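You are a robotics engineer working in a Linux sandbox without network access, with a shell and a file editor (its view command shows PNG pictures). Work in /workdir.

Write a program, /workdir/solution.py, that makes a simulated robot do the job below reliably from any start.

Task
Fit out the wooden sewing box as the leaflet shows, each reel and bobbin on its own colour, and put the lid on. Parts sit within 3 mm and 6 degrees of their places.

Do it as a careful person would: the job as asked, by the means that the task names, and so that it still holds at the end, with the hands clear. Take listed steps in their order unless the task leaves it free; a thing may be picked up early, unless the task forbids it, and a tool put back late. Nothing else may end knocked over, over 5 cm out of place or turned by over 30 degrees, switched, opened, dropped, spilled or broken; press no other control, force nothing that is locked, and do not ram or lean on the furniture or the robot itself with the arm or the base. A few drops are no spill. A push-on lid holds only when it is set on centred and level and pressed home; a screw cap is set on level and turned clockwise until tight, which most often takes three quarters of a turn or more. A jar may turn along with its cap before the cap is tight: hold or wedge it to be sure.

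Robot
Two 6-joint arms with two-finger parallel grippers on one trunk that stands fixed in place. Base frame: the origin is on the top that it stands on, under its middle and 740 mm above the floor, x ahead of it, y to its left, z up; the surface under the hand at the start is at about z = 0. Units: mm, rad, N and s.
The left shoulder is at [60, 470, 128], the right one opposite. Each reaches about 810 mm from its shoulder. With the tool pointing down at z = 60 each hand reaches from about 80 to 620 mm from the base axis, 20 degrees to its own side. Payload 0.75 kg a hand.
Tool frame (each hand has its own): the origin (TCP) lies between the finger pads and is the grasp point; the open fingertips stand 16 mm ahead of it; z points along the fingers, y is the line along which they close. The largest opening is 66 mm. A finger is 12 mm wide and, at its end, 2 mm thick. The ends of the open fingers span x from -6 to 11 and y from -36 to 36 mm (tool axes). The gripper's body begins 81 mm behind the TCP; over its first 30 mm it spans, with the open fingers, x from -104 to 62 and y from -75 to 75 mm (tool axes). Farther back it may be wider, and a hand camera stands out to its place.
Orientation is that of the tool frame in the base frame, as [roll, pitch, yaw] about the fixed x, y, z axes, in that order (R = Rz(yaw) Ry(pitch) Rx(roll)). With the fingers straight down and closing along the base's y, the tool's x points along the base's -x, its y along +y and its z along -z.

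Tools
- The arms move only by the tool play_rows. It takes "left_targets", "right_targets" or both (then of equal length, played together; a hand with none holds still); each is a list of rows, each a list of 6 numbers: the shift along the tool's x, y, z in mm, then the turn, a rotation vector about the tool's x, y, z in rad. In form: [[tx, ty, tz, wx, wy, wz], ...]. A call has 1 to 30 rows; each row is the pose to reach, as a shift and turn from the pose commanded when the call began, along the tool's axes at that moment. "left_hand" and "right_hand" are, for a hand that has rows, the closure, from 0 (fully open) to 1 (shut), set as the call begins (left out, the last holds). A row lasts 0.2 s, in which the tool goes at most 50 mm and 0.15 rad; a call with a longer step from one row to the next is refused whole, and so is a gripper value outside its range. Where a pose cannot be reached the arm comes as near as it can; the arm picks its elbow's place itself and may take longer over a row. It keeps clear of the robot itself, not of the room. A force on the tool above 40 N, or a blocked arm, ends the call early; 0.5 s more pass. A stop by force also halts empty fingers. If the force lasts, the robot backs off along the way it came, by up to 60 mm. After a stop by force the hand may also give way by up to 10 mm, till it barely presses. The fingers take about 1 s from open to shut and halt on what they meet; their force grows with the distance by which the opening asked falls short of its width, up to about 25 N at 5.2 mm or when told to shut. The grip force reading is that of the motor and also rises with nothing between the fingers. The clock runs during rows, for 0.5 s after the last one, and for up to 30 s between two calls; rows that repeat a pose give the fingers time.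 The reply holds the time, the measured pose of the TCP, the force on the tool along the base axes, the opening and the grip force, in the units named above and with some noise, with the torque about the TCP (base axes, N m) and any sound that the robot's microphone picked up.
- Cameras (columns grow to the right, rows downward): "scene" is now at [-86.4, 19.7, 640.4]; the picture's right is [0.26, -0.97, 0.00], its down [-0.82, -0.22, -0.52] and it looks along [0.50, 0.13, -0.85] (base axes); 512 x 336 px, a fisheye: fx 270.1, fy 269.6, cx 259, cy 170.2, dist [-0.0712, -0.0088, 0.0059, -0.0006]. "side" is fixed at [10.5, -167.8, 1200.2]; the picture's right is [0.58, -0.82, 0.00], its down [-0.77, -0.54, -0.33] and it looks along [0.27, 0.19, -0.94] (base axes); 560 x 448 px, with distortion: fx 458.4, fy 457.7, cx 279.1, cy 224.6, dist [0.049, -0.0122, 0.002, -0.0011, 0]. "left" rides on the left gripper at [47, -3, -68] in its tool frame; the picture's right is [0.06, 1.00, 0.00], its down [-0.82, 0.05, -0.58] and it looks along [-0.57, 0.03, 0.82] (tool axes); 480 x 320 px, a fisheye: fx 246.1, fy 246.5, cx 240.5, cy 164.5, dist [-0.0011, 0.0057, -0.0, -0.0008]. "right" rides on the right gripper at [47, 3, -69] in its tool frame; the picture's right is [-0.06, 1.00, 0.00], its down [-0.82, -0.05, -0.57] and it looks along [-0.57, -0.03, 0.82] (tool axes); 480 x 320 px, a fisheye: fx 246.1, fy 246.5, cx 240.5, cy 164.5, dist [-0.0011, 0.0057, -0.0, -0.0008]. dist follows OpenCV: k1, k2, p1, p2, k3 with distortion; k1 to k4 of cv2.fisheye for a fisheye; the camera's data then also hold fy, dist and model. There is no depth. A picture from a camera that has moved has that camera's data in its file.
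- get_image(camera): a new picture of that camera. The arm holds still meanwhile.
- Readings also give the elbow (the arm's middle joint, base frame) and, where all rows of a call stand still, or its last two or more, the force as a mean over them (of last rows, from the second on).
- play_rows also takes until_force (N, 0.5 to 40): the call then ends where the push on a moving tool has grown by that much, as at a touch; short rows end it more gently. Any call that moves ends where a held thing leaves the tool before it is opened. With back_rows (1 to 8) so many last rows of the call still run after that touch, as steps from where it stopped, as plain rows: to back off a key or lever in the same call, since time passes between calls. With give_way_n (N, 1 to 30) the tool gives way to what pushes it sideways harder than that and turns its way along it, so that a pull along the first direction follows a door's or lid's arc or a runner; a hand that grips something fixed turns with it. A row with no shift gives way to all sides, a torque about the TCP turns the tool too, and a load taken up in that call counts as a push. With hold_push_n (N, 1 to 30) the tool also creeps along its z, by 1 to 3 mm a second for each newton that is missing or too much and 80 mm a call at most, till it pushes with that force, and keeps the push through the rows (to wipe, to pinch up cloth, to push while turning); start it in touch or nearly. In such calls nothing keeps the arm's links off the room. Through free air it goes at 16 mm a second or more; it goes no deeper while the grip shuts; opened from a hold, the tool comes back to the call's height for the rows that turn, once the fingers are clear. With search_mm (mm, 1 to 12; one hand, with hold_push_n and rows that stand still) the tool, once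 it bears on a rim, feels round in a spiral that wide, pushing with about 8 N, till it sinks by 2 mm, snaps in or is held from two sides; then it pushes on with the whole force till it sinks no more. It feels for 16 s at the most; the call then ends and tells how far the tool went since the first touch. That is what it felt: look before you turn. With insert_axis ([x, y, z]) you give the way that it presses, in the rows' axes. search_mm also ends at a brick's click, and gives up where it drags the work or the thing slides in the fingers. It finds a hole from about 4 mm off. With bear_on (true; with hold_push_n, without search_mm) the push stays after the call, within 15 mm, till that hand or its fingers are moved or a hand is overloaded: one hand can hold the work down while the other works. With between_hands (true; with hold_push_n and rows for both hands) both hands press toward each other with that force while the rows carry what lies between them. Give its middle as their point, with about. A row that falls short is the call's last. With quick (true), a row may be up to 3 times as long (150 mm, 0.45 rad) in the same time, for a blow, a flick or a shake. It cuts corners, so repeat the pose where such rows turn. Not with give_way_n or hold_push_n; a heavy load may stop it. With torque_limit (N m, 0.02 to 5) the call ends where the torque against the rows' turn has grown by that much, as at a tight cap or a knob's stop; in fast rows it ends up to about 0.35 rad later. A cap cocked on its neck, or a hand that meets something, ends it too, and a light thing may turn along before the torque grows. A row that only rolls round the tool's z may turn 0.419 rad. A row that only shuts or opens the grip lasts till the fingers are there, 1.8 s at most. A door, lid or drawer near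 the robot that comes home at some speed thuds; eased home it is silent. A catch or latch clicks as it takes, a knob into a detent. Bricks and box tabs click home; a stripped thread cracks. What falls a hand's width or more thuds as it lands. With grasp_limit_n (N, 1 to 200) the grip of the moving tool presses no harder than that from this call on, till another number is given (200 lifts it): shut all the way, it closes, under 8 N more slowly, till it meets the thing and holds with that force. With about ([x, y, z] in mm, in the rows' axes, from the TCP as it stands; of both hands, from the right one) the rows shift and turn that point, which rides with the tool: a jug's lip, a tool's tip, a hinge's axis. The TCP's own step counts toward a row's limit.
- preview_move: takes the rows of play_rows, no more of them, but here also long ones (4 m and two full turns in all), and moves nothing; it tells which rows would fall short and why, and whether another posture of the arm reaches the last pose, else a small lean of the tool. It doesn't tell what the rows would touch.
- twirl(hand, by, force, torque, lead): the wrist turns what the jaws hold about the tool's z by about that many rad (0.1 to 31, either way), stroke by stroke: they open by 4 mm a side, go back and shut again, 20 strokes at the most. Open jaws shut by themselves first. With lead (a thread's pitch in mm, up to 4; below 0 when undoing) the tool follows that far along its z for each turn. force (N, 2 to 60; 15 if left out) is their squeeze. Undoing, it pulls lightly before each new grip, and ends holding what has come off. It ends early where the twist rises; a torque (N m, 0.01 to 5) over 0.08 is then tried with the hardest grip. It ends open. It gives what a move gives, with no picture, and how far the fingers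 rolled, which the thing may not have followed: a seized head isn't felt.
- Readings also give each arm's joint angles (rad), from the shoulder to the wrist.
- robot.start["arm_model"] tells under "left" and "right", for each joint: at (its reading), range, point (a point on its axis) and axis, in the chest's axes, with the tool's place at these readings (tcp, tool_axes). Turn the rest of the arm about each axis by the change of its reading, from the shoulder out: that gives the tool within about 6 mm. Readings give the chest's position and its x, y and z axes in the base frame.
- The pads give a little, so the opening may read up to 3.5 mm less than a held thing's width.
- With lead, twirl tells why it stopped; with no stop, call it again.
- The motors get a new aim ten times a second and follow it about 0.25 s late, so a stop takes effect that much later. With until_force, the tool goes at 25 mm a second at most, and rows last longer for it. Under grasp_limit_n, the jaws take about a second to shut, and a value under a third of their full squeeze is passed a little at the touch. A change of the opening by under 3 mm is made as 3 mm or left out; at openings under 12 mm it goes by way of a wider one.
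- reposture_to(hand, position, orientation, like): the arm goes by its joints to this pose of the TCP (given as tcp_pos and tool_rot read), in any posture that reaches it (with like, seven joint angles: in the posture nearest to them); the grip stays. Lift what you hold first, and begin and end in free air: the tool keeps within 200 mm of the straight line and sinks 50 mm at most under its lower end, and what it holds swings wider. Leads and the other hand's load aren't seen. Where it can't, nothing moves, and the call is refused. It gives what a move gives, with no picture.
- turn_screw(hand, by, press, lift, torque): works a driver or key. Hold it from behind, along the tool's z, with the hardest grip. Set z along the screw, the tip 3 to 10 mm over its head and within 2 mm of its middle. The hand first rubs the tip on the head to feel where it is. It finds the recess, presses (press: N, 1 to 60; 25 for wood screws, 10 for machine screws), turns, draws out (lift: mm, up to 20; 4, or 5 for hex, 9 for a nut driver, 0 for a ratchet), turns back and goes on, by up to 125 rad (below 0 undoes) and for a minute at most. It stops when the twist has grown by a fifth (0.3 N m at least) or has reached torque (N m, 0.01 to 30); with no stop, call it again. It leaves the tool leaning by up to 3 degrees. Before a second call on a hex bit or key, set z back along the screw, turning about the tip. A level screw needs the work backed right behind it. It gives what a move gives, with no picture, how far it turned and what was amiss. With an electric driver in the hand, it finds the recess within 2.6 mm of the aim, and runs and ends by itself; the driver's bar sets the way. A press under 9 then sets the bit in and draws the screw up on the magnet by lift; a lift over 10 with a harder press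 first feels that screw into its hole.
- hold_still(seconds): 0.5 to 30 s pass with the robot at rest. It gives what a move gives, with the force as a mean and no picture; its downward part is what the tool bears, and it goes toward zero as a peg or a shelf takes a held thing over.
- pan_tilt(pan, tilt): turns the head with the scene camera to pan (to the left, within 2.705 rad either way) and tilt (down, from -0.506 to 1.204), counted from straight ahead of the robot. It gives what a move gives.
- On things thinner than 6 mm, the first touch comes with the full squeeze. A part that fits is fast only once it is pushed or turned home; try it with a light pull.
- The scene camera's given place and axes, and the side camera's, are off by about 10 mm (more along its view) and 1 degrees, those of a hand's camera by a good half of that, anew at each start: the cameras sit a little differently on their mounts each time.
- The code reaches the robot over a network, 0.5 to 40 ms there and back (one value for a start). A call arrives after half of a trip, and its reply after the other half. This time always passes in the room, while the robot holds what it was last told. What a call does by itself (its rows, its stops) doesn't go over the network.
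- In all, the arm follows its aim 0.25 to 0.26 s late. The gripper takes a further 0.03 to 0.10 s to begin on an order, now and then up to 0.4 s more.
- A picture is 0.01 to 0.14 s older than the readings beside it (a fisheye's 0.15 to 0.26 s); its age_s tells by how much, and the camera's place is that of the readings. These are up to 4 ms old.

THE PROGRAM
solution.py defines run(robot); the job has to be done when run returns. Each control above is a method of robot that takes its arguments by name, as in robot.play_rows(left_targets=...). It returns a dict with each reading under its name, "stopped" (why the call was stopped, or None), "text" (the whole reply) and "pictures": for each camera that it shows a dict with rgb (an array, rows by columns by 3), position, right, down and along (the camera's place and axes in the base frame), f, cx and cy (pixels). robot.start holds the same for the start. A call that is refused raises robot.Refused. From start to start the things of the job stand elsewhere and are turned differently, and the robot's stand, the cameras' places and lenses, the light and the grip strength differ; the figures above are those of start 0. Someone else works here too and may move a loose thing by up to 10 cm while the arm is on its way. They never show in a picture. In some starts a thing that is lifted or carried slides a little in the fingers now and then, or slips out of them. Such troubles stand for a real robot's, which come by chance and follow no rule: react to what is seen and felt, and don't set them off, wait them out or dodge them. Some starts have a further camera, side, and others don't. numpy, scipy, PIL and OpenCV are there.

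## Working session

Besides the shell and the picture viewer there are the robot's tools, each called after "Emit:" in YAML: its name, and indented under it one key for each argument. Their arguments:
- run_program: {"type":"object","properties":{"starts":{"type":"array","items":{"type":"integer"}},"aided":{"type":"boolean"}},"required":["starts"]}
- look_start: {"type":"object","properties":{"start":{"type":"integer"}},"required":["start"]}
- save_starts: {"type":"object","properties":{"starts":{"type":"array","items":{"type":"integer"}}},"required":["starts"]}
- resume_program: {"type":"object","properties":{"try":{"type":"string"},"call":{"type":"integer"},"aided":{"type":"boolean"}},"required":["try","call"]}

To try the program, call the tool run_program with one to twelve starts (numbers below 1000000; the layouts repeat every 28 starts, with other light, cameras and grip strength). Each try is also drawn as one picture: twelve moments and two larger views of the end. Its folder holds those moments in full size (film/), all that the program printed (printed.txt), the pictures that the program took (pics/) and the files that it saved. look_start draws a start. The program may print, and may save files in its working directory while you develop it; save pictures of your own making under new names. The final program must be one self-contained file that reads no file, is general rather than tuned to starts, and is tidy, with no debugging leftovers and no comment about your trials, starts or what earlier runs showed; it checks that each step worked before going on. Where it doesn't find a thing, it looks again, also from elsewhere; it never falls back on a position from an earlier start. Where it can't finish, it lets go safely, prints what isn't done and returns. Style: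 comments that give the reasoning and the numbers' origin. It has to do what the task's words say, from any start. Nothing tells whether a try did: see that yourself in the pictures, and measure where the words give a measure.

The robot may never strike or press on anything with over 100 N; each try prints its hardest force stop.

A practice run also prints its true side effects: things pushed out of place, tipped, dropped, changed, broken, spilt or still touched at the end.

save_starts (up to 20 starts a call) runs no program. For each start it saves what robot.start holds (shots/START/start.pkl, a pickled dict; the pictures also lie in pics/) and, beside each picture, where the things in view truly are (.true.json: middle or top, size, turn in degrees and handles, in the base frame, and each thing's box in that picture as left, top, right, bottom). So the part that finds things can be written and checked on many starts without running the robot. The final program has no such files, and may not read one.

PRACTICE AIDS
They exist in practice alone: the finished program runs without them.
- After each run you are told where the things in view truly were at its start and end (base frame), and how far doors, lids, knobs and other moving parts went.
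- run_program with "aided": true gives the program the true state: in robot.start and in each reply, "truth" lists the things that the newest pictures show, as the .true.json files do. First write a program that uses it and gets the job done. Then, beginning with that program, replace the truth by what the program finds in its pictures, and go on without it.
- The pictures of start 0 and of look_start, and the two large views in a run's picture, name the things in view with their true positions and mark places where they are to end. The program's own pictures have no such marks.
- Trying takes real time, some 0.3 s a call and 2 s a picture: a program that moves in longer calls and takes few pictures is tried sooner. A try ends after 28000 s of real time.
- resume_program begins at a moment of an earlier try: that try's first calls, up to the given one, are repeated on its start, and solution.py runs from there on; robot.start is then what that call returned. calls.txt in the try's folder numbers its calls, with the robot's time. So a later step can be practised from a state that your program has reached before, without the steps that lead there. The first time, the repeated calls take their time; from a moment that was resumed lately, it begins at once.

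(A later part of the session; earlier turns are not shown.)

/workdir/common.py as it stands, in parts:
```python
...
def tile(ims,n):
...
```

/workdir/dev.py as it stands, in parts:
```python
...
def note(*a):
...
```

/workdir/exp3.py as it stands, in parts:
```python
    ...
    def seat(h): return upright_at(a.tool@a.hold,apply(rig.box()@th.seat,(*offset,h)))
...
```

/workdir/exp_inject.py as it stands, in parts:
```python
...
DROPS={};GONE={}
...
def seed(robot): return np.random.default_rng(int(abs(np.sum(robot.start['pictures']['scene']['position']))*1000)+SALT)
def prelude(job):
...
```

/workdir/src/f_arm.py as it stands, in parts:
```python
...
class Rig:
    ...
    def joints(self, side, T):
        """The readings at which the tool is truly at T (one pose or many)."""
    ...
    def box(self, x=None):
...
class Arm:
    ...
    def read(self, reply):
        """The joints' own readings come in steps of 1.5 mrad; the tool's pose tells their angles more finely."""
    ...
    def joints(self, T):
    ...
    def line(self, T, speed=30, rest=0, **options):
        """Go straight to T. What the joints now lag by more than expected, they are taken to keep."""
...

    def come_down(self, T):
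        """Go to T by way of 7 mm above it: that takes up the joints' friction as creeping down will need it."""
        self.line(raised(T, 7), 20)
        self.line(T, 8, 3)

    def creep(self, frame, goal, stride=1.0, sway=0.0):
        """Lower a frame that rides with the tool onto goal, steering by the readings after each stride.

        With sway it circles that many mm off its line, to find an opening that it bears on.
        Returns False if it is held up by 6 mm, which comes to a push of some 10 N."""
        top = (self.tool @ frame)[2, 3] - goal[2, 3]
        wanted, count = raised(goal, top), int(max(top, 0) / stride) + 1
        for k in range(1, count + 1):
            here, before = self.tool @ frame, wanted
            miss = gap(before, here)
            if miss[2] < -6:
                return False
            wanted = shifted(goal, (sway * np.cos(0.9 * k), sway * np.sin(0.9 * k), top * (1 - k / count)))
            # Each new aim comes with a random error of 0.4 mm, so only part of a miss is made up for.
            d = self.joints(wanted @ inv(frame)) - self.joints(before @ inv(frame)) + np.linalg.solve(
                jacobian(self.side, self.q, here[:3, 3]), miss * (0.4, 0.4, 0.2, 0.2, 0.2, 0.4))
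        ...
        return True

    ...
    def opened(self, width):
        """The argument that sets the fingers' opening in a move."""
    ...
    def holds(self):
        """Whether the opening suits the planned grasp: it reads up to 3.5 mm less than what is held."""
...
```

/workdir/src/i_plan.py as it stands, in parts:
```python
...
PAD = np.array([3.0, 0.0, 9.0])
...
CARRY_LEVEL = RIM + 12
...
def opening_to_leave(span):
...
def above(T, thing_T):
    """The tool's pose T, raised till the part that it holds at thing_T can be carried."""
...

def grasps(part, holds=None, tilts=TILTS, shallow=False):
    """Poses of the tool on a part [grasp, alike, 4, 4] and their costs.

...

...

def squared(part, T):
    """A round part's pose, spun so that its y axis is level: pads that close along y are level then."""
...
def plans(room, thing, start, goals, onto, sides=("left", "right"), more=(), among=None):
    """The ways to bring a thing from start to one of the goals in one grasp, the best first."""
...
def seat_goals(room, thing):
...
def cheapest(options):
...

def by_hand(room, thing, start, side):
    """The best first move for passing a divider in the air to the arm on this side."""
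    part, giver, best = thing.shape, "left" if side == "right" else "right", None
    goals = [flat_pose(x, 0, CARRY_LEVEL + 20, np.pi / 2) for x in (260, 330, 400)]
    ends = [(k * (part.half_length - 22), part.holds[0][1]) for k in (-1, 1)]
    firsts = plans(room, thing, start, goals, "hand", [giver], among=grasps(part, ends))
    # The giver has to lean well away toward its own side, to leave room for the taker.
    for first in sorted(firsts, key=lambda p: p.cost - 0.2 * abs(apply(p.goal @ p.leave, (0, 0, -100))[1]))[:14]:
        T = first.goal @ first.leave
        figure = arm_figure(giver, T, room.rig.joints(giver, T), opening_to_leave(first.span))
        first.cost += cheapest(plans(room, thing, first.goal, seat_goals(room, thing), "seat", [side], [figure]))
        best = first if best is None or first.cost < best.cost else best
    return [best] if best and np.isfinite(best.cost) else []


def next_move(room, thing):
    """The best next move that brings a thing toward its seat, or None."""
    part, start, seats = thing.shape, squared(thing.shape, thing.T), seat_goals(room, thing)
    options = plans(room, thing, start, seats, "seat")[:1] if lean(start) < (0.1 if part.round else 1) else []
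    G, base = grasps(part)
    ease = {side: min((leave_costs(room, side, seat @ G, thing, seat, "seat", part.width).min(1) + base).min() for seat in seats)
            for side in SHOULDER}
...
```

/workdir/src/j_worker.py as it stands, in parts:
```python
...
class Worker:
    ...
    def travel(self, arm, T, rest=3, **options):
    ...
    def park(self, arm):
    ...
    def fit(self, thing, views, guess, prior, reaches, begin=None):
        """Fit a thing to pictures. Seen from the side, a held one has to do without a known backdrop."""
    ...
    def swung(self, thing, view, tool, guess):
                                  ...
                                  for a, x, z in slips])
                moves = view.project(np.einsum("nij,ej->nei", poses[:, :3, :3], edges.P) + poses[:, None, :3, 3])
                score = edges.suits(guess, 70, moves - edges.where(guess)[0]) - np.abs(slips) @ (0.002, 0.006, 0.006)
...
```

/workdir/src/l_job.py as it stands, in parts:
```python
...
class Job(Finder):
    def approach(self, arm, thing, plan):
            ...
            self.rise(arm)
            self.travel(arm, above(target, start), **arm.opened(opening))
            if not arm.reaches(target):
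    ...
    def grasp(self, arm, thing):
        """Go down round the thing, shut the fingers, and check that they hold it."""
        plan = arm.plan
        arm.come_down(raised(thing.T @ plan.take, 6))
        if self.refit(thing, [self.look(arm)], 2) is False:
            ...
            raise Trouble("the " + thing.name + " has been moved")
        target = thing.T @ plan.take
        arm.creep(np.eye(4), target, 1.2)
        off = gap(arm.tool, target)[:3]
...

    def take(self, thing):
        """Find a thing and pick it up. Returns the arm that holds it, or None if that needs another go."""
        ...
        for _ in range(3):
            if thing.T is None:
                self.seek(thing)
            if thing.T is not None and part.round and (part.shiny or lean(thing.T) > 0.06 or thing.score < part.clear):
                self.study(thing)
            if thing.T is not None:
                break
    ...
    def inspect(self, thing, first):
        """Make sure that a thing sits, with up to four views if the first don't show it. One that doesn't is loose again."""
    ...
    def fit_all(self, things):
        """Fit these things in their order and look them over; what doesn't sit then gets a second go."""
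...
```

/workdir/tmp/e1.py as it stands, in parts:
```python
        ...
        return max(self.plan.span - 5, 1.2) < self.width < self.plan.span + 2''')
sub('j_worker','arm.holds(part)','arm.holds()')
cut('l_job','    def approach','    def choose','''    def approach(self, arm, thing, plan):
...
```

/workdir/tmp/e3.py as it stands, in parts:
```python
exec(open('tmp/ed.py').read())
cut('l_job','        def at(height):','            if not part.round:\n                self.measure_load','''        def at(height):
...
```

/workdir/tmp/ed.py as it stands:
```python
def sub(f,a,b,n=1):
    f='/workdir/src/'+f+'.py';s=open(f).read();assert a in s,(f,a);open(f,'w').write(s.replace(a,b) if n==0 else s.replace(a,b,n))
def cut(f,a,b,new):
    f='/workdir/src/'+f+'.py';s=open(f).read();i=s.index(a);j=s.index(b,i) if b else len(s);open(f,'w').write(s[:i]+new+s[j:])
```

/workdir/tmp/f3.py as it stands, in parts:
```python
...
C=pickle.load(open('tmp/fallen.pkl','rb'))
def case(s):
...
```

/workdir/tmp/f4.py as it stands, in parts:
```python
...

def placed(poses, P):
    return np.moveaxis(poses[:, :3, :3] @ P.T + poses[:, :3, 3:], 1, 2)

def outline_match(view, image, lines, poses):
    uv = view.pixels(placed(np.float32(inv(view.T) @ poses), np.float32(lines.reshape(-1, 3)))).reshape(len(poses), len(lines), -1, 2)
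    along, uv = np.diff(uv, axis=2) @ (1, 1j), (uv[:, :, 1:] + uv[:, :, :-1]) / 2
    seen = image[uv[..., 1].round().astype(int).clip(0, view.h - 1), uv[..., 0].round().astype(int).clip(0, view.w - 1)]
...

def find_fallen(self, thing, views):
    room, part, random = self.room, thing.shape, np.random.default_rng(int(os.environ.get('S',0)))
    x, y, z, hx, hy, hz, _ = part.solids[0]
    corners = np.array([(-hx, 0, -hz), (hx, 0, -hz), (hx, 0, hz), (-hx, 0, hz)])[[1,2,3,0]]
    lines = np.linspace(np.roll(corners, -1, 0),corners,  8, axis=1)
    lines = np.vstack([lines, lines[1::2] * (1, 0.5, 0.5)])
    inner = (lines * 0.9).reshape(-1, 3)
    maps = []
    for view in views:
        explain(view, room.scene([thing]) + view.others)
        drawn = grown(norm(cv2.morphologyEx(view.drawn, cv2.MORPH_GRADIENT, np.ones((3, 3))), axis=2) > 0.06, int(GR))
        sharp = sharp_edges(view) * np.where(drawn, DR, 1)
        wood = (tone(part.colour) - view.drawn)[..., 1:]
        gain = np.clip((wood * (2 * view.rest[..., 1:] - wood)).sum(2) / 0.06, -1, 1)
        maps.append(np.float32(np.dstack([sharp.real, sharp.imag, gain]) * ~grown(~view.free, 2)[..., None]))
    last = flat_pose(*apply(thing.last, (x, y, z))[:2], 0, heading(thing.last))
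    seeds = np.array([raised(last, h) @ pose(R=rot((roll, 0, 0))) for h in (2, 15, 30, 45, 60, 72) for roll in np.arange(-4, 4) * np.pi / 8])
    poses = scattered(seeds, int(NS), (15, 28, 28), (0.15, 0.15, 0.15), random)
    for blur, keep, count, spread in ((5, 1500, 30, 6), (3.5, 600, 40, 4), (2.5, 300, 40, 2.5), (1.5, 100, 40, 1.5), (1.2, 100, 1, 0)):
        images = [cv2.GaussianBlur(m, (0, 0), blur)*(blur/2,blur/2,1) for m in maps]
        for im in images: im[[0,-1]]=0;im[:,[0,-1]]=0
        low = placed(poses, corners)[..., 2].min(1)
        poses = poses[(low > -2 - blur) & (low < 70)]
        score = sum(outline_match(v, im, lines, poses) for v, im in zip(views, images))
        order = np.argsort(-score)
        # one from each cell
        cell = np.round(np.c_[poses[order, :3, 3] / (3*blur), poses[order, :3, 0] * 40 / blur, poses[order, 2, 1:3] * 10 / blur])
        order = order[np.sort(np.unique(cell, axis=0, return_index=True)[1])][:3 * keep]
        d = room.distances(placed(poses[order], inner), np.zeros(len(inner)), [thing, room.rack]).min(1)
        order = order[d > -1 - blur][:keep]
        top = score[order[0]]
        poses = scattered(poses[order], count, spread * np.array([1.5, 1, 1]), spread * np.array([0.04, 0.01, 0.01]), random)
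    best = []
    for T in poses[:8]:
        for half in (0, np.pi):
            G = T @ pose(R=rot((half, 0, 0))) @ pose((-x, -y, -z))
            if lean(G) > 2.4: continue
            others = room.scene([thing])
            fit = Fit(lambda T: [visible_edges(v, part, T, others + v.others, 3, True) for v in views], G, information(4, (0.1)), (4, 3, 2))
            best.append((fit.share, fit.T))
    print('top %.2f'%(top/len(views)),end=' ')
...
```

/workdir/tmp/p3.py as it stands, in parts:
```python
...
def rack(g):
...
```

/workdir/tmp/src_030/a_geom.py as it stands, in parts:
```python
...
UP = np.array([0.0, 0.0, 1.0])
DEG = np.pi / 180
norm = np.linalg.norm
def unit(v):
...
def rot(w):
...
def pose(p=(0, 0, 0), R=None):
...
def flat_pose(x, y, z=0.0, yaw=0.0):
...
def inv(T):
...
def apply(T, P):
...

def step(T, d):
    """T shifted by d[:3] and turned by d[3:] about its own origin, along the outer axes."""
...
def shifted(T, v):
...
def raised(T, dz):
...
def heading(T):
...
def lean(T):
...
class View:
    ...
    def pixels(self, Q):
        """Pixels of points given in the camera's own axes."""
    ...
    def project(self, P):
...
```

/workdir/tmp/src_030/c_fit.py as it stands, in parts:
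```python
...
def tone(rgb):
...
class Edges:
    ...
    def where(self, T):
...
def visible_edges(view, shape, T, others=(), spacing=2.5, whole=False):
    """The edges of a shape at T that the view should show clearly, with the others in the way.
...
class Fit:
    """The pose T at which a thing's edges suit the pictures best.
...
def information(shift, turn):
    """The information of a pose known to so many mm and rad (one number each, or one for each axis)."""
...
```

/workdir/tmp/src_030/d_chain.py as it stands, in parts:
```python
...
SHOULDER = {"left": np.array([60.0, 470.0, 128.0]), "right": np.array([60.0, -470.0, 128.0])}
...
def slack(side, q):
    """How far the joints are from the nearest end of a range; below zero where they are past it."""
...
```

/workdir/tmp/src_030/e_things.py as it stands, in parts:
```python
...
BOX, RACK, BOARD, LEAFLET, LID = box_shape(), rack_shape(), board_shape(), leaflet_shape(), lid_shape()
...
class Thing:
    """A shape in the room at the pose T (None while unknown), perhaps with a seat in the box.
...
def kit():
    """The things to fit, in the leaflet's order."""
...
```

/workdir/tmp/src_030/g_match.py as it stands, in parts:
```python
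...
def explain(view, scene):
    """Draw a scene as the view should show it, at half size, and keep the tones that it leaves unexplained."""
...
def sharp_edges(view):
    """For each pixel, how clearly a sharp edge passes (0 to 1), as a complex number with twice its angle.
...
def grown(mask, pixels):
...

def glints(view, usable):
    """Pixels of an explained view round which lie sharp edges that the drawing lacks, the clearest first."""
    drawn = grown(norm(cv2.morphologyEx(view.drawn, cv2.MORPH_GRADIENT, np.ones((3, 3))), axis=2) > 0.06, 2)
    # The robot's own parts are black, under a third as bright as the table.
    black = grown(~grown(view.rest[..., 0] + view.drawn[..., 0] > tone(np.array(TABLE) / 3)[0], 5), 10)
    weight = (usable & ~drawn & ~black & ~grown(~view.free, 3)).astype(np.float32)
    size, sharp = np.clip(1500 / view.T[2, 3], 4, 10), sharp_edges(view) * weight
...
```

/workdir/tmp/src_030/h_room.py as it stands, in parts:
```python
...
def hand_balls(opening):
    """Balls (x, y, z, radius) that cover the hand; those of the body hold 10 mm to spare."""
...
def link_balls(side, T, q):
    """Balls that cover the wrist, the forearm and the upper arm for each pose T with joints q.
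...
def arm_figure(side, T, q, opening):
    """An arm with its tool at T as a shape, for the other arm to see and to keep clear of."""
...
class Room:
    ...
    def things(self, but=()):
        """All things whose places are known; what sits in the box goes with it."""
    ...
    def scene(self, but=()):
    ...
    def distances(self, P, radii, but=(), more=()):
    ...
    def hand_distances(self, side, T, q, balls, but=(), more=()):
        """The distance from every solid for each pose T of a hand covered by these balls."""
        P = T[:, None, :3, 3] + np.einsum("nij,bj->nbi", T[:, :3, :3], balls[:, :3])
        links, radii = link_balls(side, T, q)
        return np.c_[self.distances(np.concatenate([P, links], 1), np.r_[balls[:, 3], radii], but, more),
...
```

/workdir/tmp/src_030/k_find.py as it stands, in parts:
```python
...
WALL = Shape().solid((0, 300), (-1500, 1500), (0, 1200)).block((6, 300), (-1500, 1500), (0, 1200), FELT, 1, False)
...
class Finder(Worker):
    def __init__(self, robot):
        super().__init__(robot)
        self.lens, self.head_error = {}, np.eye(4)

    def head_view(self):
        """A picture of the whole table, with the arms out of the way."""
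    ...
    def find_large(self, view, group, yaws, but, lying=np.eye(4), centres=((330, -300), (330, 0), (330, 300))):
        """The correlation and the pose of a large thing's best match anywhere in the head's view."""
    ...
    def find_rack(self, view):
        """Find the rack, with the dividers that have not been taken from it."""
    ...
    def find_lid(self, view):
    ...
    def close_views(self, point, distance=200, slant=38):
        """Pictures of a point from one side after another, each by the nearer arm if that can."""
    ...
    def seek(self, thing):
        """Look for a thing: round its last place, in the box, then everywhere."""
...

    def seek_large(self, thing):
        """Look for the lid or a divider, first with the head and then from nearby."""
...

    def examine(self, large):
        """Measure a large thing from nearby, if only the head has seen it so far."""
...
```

View /workdir/tmp/o.png

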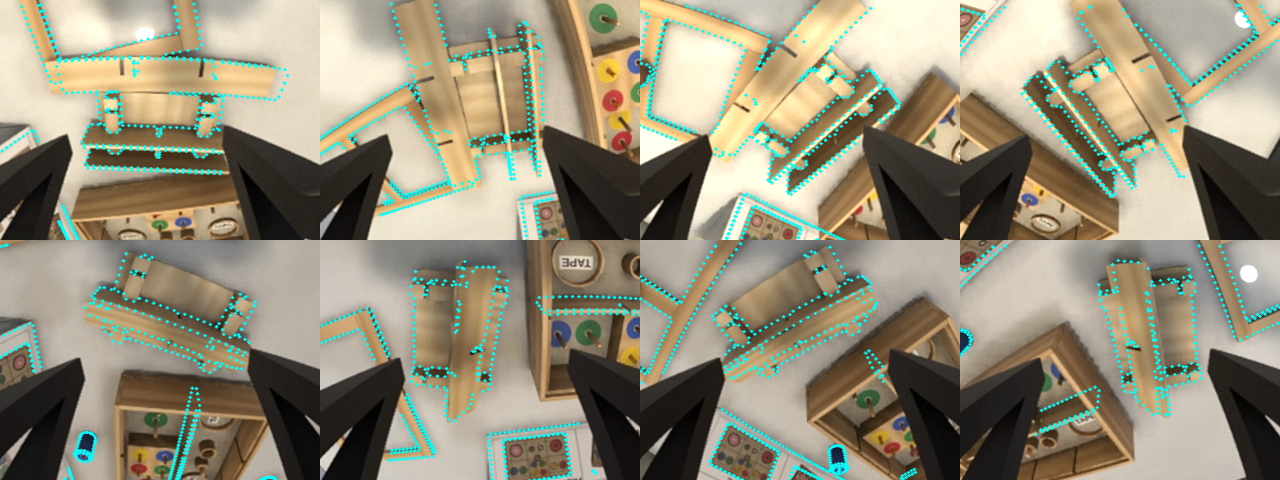

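```bash
cd /workdir; cat >> src/g_match.py <<'E'
def scattered(poses, count, shift, turn, random):
    """Each pose as it is, and count - 1 times shifted and turned at random along its own axes."""
    steps = np.tile(np.eye(4), (len(poses) * count, 1, 1))
    steps[:, :3, :3] = Rotation.from_rotvec(random.normal(size=(len(steps), 3)) * turn).as_matrix()
    steps[:, :3, 3] = random.normal(size=(len(steps), 3)) * shift
    steps[::count] = np.eye(4)
    return np.repeat(poses, count, 0) @ steps


def clues(view, colour):
    """For each pixel of an explained view: the sharp edge that the drawing lacks, and whether colour suits better."""
    drawn = grown(norm(cv2.morphologyEx(view.drawn, cv2.MORPH_GRADIENT, np.ones((3, 3))), axis=2) > 0.06, 2)
    sharp, hue = sharp_edges(view) * np.where(drawn, 0.15, 1), (tone(colour) - view.drawn)[..., 1:]
    better = np.clip((hue * (2 * view.rest[..., 1:] - hue)).sum(2) / 0.06, -1, 1)
    return np.float32(np.dstack([sharp.real, sharp.imag, better]) * ~grown(~view.free, 2)[..., None])


def match_plate(view, image, lines, poses):
    """How well clues suit each pose of a plate, whose lines are its two ends, its long edges and two on its face."""
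    uv = view.pixels(placed(np.float32(inv(view.T) @ poses), np.float32(lines.reshape(-1, 3))))
    uv = uv.reshape(len(poses), len(lines), -1, 2)
    along, uv = np.diff(uv, axis=2) @ (1, 1j), np.round((uv[:, :, 1:] + uv[:, :, :-1]) / 2).astype(int)
    seen = np.pad(image, ((1, 1), (1, 1), (0, 0)))[uv[..., 1].clip(-1, view.h) + 1, uv[..., 0].clip(-1, view.w) + 1]
    edges = -(np.conj(along) ** 2 / (np.abs(along) ** 2 + 1) * (seen[..., :2] @ (1, 1j))).real.mean(2)
    return edges[:, :4] @ (0.16, 0.16, 0.34, 0.34) + 0.3 * seen[:, 4:, :, 2].mean((1, 2))


E
cat > tmp/e4.py <<'E'
exec(open('tmp/ed.py').read())
sub('a_geom','def step(T, d):','''def placed(poses, P):
    """Points at each of many poses (poses x points x 3)."""
    return np.moveaxis(poses[:, :3, :3] @ P.T + poses[:, :3, 3:], 1, 2)


def step(T, d):''')
sub('h_room','P = T[:, None, :3, 3] + np.einsum("nij,bj->nbi", T[:, :3, :3], balls[:, :3])\n        links, radii = link_balls(side, T, q)','P, (links, radii) = placed(T, balls[:, :3]), link_balls(side, T, q)')
sub('j_worker','view.project(np.einsum("nij,ej->nei", poses[:, :3, :3], edges.P) + poses[:, None, :3, 3])','view.project(placed(poses, edges.P))')
sub('g_match','''def glints(view, usable):
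    """Pixels of an explained view round which lie sharp edges that the drawing lacks, the clearest first."""
    drawn = grown(norm(cv2.morphologyEx(view.drawn, cv2.MORPH_GRADIENT, np.ones((3, 3))), axis=2) > 0.06, 2)
''','''def drawn_edges(view):
    return grown(norm(cv2.morphologyEx(view.drawn, cv2.MORPH_GRADIENT, np.ones((3, 3))), axis=2) > 0.06, 2)


def glints(view, usable):
    """Pixels of an explained view round which lie sharp edges that the drawing lacks, the clearest first."""
''')
sub('g_match','usable & ~drawn & ~black','usable & ~drawn_edges(view) & ~black')
sub('g_match','''    drawn = grown(norm(cv2.morphologyEx(view.drawn, cv2.MORPH_GRADIENT, np.ones((3, 3))), axis=2) > 0.06, 2)
    sharp, hue = sharp_edges(view) * np.where(drawn, 0.15, 1)''','''    sharp, hue = sharp_edges(view) * np.where(drawn_edges(view), 0.15, 1)''')
sub('k_find','self.lens, self.head_error = {}, np.eye(4)','self.lens, self.head_error, self.random = {}, np.eye(4), np.random.default_rng(0)')
cut('k_find','    def seek_large','    def examine','''    def find_fallen(self, thing, views):
        """Search views for a divider or the lid in any pose near its last place. Returns the share met, and the pose.

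        Of many random poses the best are kept and scattered anew, ever less widely and on sharper clues."""
        room, part = self.room, thing.shape
        middle, half = np.array(part.solids[0][:3]), np.array(part.solids[0][3:6])
        along, across = half * (1, 0, 0), half * ((0, 0, 1) if part.flat else (0, 1, 0))
        sides = [(along, across), (across, along), (across - 10 * unit(across), along)]
        lines = np.array([np.linspace(k * a - b, k * a + b, 8) for a, b in sides for k in (-1, 1)])
        outline = lines[:4].reshape(-1, 3)
        for view in views:
            explain(view, room.scene([thing]) + view.others)
        images = [clues(view, part.colour) for view in views]
        last = flat_pose(*apply(thing.last, middle)[:2], 0, heading(thing.last))
        poses = np.array([raised(last, z) @ pose(R=rot((k * (np.pi / 8 if part.flat else 0.03), 0, 0)))
                          for z in (2, 15, 30, 45, 60, 72) for k in range(-4, 4)])
        poses = scattered(poses, 4000, (15, 28, 28), 0.15, self.random)
        for blur, keep, spread in ((5, 1500, 6), (3.5, 600, 4), (2.5, 300, 2.5), (1.5, 100, 1.5), (1.2, 4, 0)):
            poses = poses[np.abs(placed(poses, outline)[..., 2].min(1) - 36) < 38 + blur]
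            score = sum(match_plate(view, cv2.GaussianBlur(image, (0, 0), blur) * (blur / 2, blur / 2, 1), lines, poses)
                        for view, image in zip(views, images))
            # Only the best of those that are much alike stays, and none that cuts into something.
            poses = poses[np.argsort(-score)]
            cells = np.round(np.c_[poses[:, :3, 3] / 3, poses[:, :3, 0] * 40, poses[:, 2, 1:3] * 10] / blur)
            poses = poses[np.sort(np.unique(cells, axis=0, return_index=True)[1])[:3 * keep + 100]]
            d = room.distances(placed(poses, 0.9 * outline), np.zeros(len(outline)), [thing, room.rack]).min(1)
            poses = poses[d > -1 - blur][:keep]
            if spread:
                poses = scattered(poses, 35, spread * np.array([1.5, 1, 1]), spread * np.array([0.04, 0.01, 0.01]), self.random)
        # The notches settle which edge is up, and the slide along it.
        guesses = [T @ pose((slide, 0, 0), rot((roll, 0, 0))) @ pose(-middle)
                   for T in poses for roll in (0, np.pi) for slide in (0, -8, 8, -16, 16)]
        others = room.scene([thing])
        fits = [Fit(lambda T: [visible_edges(view, part, T, others + view.others, 4, True) for view in views],
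                    T, information(4, 0.1), (4, 3, 2)) for T in guesses if lean(T) < 2.4]
        return max(((fit.share, fit.T) for fit in fits if fit.count > 100), key=lambda f: f[0], default=(0, None))

    def seek_large(self, thing):
        """Look for the lid or a divider: round the place where it fell, then with the head and from nearby."""
        room = self.room
        if thing.handled:
            aim = thing.last[:3, 3] * (1, 1, 0) + (0, 0, 30) + self.random.normal(size=3) * (12, 12, 0)
            views = list(itertools.islice(self.close_views(aim, 270, self.random.uniform(22, 36)), 4))
            share, T = self.find_fallen(thing, views) if views else (0, None)
            note("fallen", share, T if T is None else (T[:3, 3], lean(T)))
            if share > 0.6:
                thing.T, thing.score = T, 1.0
                return
        for arm in self.arms.values():
            self.park(arm)
        view = self.head_view()
        if thing.shape is LID:
            self.find_lid(view)
        elif thing.handled:
            lying = pose((0, 22, 2), rot((np.pi / 2, 0, 0)))
            score, T = self.find_large(view, [(thing.shape, np.eye(4))], np.arange(18) * 10 * DEG, [thing], lying)
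            note("lying", score)
            thing.last = T if score > 0.6 else thing.last
        else:
            self.find_rack(view)
        large = thing if thing.shape is LID else room.rack
        large.score = 0.0
        self.examine(large)

''')
# planning
sub('i_plan','''def squared(part, T):''','''def edge_grasps(part):
    """As grasps, with the fingertips on a lying divider's two long edges, 1 mm short of its far face."""
    turns = [rot((-np.pi / 2, 0, 0)) @ rot((0, 0, a)) for a in (0, np.pi)]
    places = np.linspace(-1, 1, 9) * (part.half_length - 12)
    poses = [pose((x, 1, part.height / 2) - R @ (PAD[0], 0, 16.5), R) for x in places for R in turns]
    return np.array([[G, flat_pose(0, 0, 0, np.pi) @ G] for G in poses]), np.repeat(np.abs(places) / 15, 2)


def squared(part, T):''')
cut('i_plan','def by_hand','def next_move','''def by_hand(room, thing, start, side):
    """The best first move for passing a divider in the air to the arm on this side."""
    part, giver, best = thing.shape, "left" if side == "right" else "right", None
    goals = [flat_pose(x, 0, CARRY_LEVEL + 20, np.pi / 2) for x in (260, 330, 400)]
    ends = grasps(part, [(k * (part.half_length - 22), part.holds[0][1]) for k in (-1, 1)])
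    firsts = plans(room, thing, start, goals, "hand", [giver], among=ends) if lean(start) < 1 else []
    if not firsts:
        # One hand has its edges and the other is to have its faces: it is passed lying over halfway.
        goals = [flat_pose(x, 0, CARRY_LEVEL + 30) @ pose(R=rot((k * 40 * DEG, 0, 0))) for x in (300, 380) for k in (-1, 1)]
        firsts = plans(room, thing, start, goals, "hand", [giver], among=edge_grasps(part))
    # The giver has to lean well away toward its own side, to leave room for the taker.
    away = np.sign(SHOULDER[giver][1])
    for first in sorted(firsts, key=lambda p: p.cost - 0.2 * away * apply(p.goal @ p.leave, (0, 0, -100))[1])[:14]:
        T = first.goal @ first.leave
        figure = arm_figure(giver, T, room.rig.joints(giver, T), opening_to_leave(first.span))
        first.cost += cheapest(plans(room, thing, first.goal, seat_goals(room, thing), "seat", [side], [figure]))
        best = first if best is None or first.cost < best.cost else best
    return [best] if best and np.isfinite(best.cost) else []


''')
sub('i_plan','''def grasps(part, holds''','''def way_in(T):
    """The step that takes a tool at T 1 mm higher without moving it across its pads."""
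    way = UP - T[:3, 1] * T[2, 1]
    return way / max(way[2], 0.5)


def grasps(part, holds''')
cut('f_arm','    def come_down','    def creep','''    def come_down(self, T, way=UP):
        """Go to T by way of 7 mm above it: that takes up the joints' friction as creeping down will need it."""
        self.line(shifted(T, 7 * way), 20)
        self.line(T, 8, 3)

''')
sub('l_job','self.travel(arm, above(target, start), **arm.opened(opening))','self.travel(arm, shifted(target, way_in(target) * (above(target, start) - target)[2, 3]), **arm.opened(opening))')
sub('l_job','''        plan = arm.plan
        arm.come_down(raised(thing.T @ plan.take, 6))''','''        plan, target = arm.plan, thing.T @ arm.plan.take
        arm.come_down(shifted(target, 6 * way_in(target)), way_in(target))''')
sub('l_job','''        target = thing.T @ plan.take
        arm.creep(np.eye(4), target, 1.2)''','''        # For the 4 mm edges of a lying divider, the fingertips have to bear on what it lies on.
        target = raised(thing.T @ plan.take, -3 if thing.shape.flat and plan.span > 10 else 0)
        arm.creep(np.eye(4), target, 1.2)''')
sub('l_job','''            if thing.T is None:
                self.seek(thing)
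''','''            if thing.T is None:
                self.seek(thing)
                if self.fell_in(thing):
                    return None
''')
sub('l_job','''    def take(self, thing):''','''    def fell_in(self, thing):
        """Whether a thing that slipped from the fingers has dropped into its seat."""
        if thing.T is not None and norm(thing.middle - apply(self.rig.box() @ thing.seat, UP * thing.shape.height / 2)) < 4:
            thing.seated = True
            self.inspect(thing, [])
        return thing.seated

    def take(self, thing):''')
E
python tmp/e4.py; cat > tmp/f6.py <<'E'
exec(open('tmp/f3.py').read().split("exec(open('tmp/f4")[0])
for s in map(int,sys.argv[1:]) if sys.argv[1:] else C:
    job,thing,views,tr=case(s);t0=time.time();job.random=np.random.default_rng(0)
    for k,T in C[s]['E'][-1]['walls'].items(): w=job.room.walls[k]=Thing('wall',WALL);w.T=T
    score,T=job.find_fallen(thing,views)
    if T is None: print(s,'none');continue
    m=apply(T,UP*22);t=min(tr,key=lambda t:norm(m-t['centre'])+10*abs(t['size'][0]-2*thing.shape.half_length))
    t1=time.time();thing.T=T;p=None
    for job.room.gap,job.room.daring in ((15,0),(7,0),(7,3)):
        p=next_move(job.room,thing)
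        if p: break
    print(s,'%.2f'%score,(m-t['centre']).round(),round(lean(T)/DEG),t['tilt'],round(t1-t0),p and (job.room.gap,job.room.daring,p.side,p.onto,p.span,round(p.cost),p.take[:3,3].round()),round(time.time()-t1),flush=True)
E
(./py tmp/f6.py 0 1 3 4 5 6 > tmp/a1.txt 2>&1 & ./py tmp/f6.py 7 8 9 10 12 13 > tmp/a2.txt 2>&1; wait); cat tmp/a1.txt tmp/a2.txt
```

```text
0 0.94 [-1. -4.  0.] 95 96 6 (15, 0, 'right', 'hand', 44, 3, array([-42.,  16.,  22.])) 2
1 0.08 [ 15.   7. -13.] 24 49 5 (7, 3, 'right', 'hand', 4, 19, array([-75.,   0.,  43.])) 2
3 0.88 [2. 2. 0.] 9 9 5 (15, 0, 'right', 'seat', 4, 2, array([-17.,   0.,  46.])) 0
4 0.91 [-2. -0.  1.] 89 90 6 (15, 0, 'right', 'hand', 44, 6, array([ 64., -16.,  22.])) 1
5 0.92 [-1. -0.  0.] 111 110 7 (15, 0, 'left', 'hand', 44, 11, array([33., 15., 22.])) 1
6 0.94 [-8.  3.  0.] 9 9 5 (15, 0, 'right', 'seat', 4, 5, array([63., -0., 46.])) 0
7 0.79 [2. 1. 0.] 0 0 5 (15, 0, 'right', 'seat', 4, 6, array([66., -0., 46.])) 0
8 0.97 [-0. -2. -0.] 89 90 6 None 0
9 0.94 [ 1. -2.  0.] 45 46 6 (15, 0, 'right', 'hand', 4, 7, array([115.,   0.,  46.])) 1
10 0.95 [3. 1. 1.] 78 84 6 (15, 0, 'right', 'hand', 44, 14, array([-119.,  -16.,   22.])) 0
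12 0.86 [-2.  1. -1.] 0 0 5 (15, 0, 'right', 'seat', 4, 6, array([66., -0., 46.])) 0
13 0.90 [ 5. -2. -0.] 0 0 5 (15, 0, 'right', 'seat', 4, 2, array([-18.,   0.,  46.])) 0
```

```bash
cd /workdir; cat > tmp/f7.py <<'E'
exec(open('tmp/f3.py').read().split("exec(open('tmp/f4")[0])
job,thing,views,tr=case(8);job.random=np.random.default_rng(0);room=job.room
score,T=job.find_fallen(thing,views);thing.T=T;print(T, inv(room.rack.T)@T)
G,b=edge_grasps(thing.shape)
for side in ('right','left'):
    TT=(T@G).reshape(-1,4,4);q=room.rig.joints(side,TT)
    d=room.hand_distances(side,TT,q,hand_balls(51),[thing])
    for t,qq,dd in zip(TT,q,d):
        if t[2,2]<0 and side=='right': print(side,t[:3,3].round(),'%.2f'%slack(side,qq),dd.argmin(),dd.min().round(1))
print([(t.name,len(t.shape.solids)) for t in room.things([thing])])
E
./py tmp/f7.py
```

```text
[[  -0.98    0.      0.21  300.33]
 [   0.21   -0.01    0.98 -118.61]
 [   0.      1.      0.01    1.31]
 [   0.      0.      0.      1.  ]] [[ -1.     0.     0.01 -46.34]
 [  0.01  -0.01   1.    48.57]
 [  0.     1.     0.01   1.31]
 [  0.     0.     0.     1.  ]]
right [226. -80.  17.] 0.16 8 -4.9
right [232. -81.  17.] 0.18 8 -4.9
right [245. -84.  17.] 0.21 8 -4.9
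right [251. -86.  17.] 0.22 8 -4.6
right [264. -88.  17.] 0.25 8 -4.2
right [270. -90.  17.] 0.26 8 -3.9
right [283. -93.  17.] 0.29 27 -5.8
right [289. -94.  17.] 0.31 27 -6.9
right [302. -97.  17.] 0.33 27 -7.4
right [308. -98.  17.] 0.35 27 -7.7
right [ 321. -101.   17.] 0.37 8 -5.0
right [ 327. -102.   17.] 0.39 8 -4.9
right [ 340. -105.   17.] 0.41 8 -5.0
right [ 346. -106.   17.] 0.43 8 -4.7
right [ 359. -109.   17.] 0.45 26 -4.0
right [ 365. -110.   17.] 0.46 26 -4.0
right [ 378. -113.   17.] 0.49 26 -4.0
right [ 384. -114.   17.] 0.50 26 -4.0
[('box', 23), ('rack', 3), ('board', 11), ('leaflet', 1), ('long divider', 1), ('short divider', 1), ('yellow reel', 1), ('green reel', 1), ('blue reel', 1), ('red reel', 1), ('yellow bobbin', 1), ('green bobbin', 1), ('blue bobbin', 1), ('red bobbin', 1), ('tape measure', 1), ('needle case', 1), ('thimble', 1), ('pincushion', 1), ('lid', 2)]
```

```bash
cd /workdir; cat > exp_d2.py <<'E'
SALT=1
def run2(robot):
    job=Job(robot);r=seed(robot);prelude(job);kit=job.room.kit
    k=r.integers(3);t=kit[k]
    DROPS[id(t)]=r.uniform(15,75) if r.random()<0.4 else r.uniform(75,way(job,t))
    some=[kit[i] for i in sorted(r.choice(np.arange(3,15),3,replace=False))]
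    for t in some+[kit[-1]]:
        DROPS[id(t)]=r.uniform(15,75) if r.random()<0.3 or t.T is None else r.uniform(75,way(job,t))
    try:
        ok=job.fit_all(kit[:3]);ok2=job.fit_all(some)
        if ok and ok2: job.fit_all(kit[-1:])
    except Trouble as e: print('END',e)
    for a in job.arms.values(): job.park(a)
    job.head_view()
    print('not done',[t.name for t in kit[:3]+some+kit[-1:] if not t.seated])
E
cat exp_inject.py exp_d2.py > exp_x.py; ./build exp_x.py
```

```text
(no output)
```

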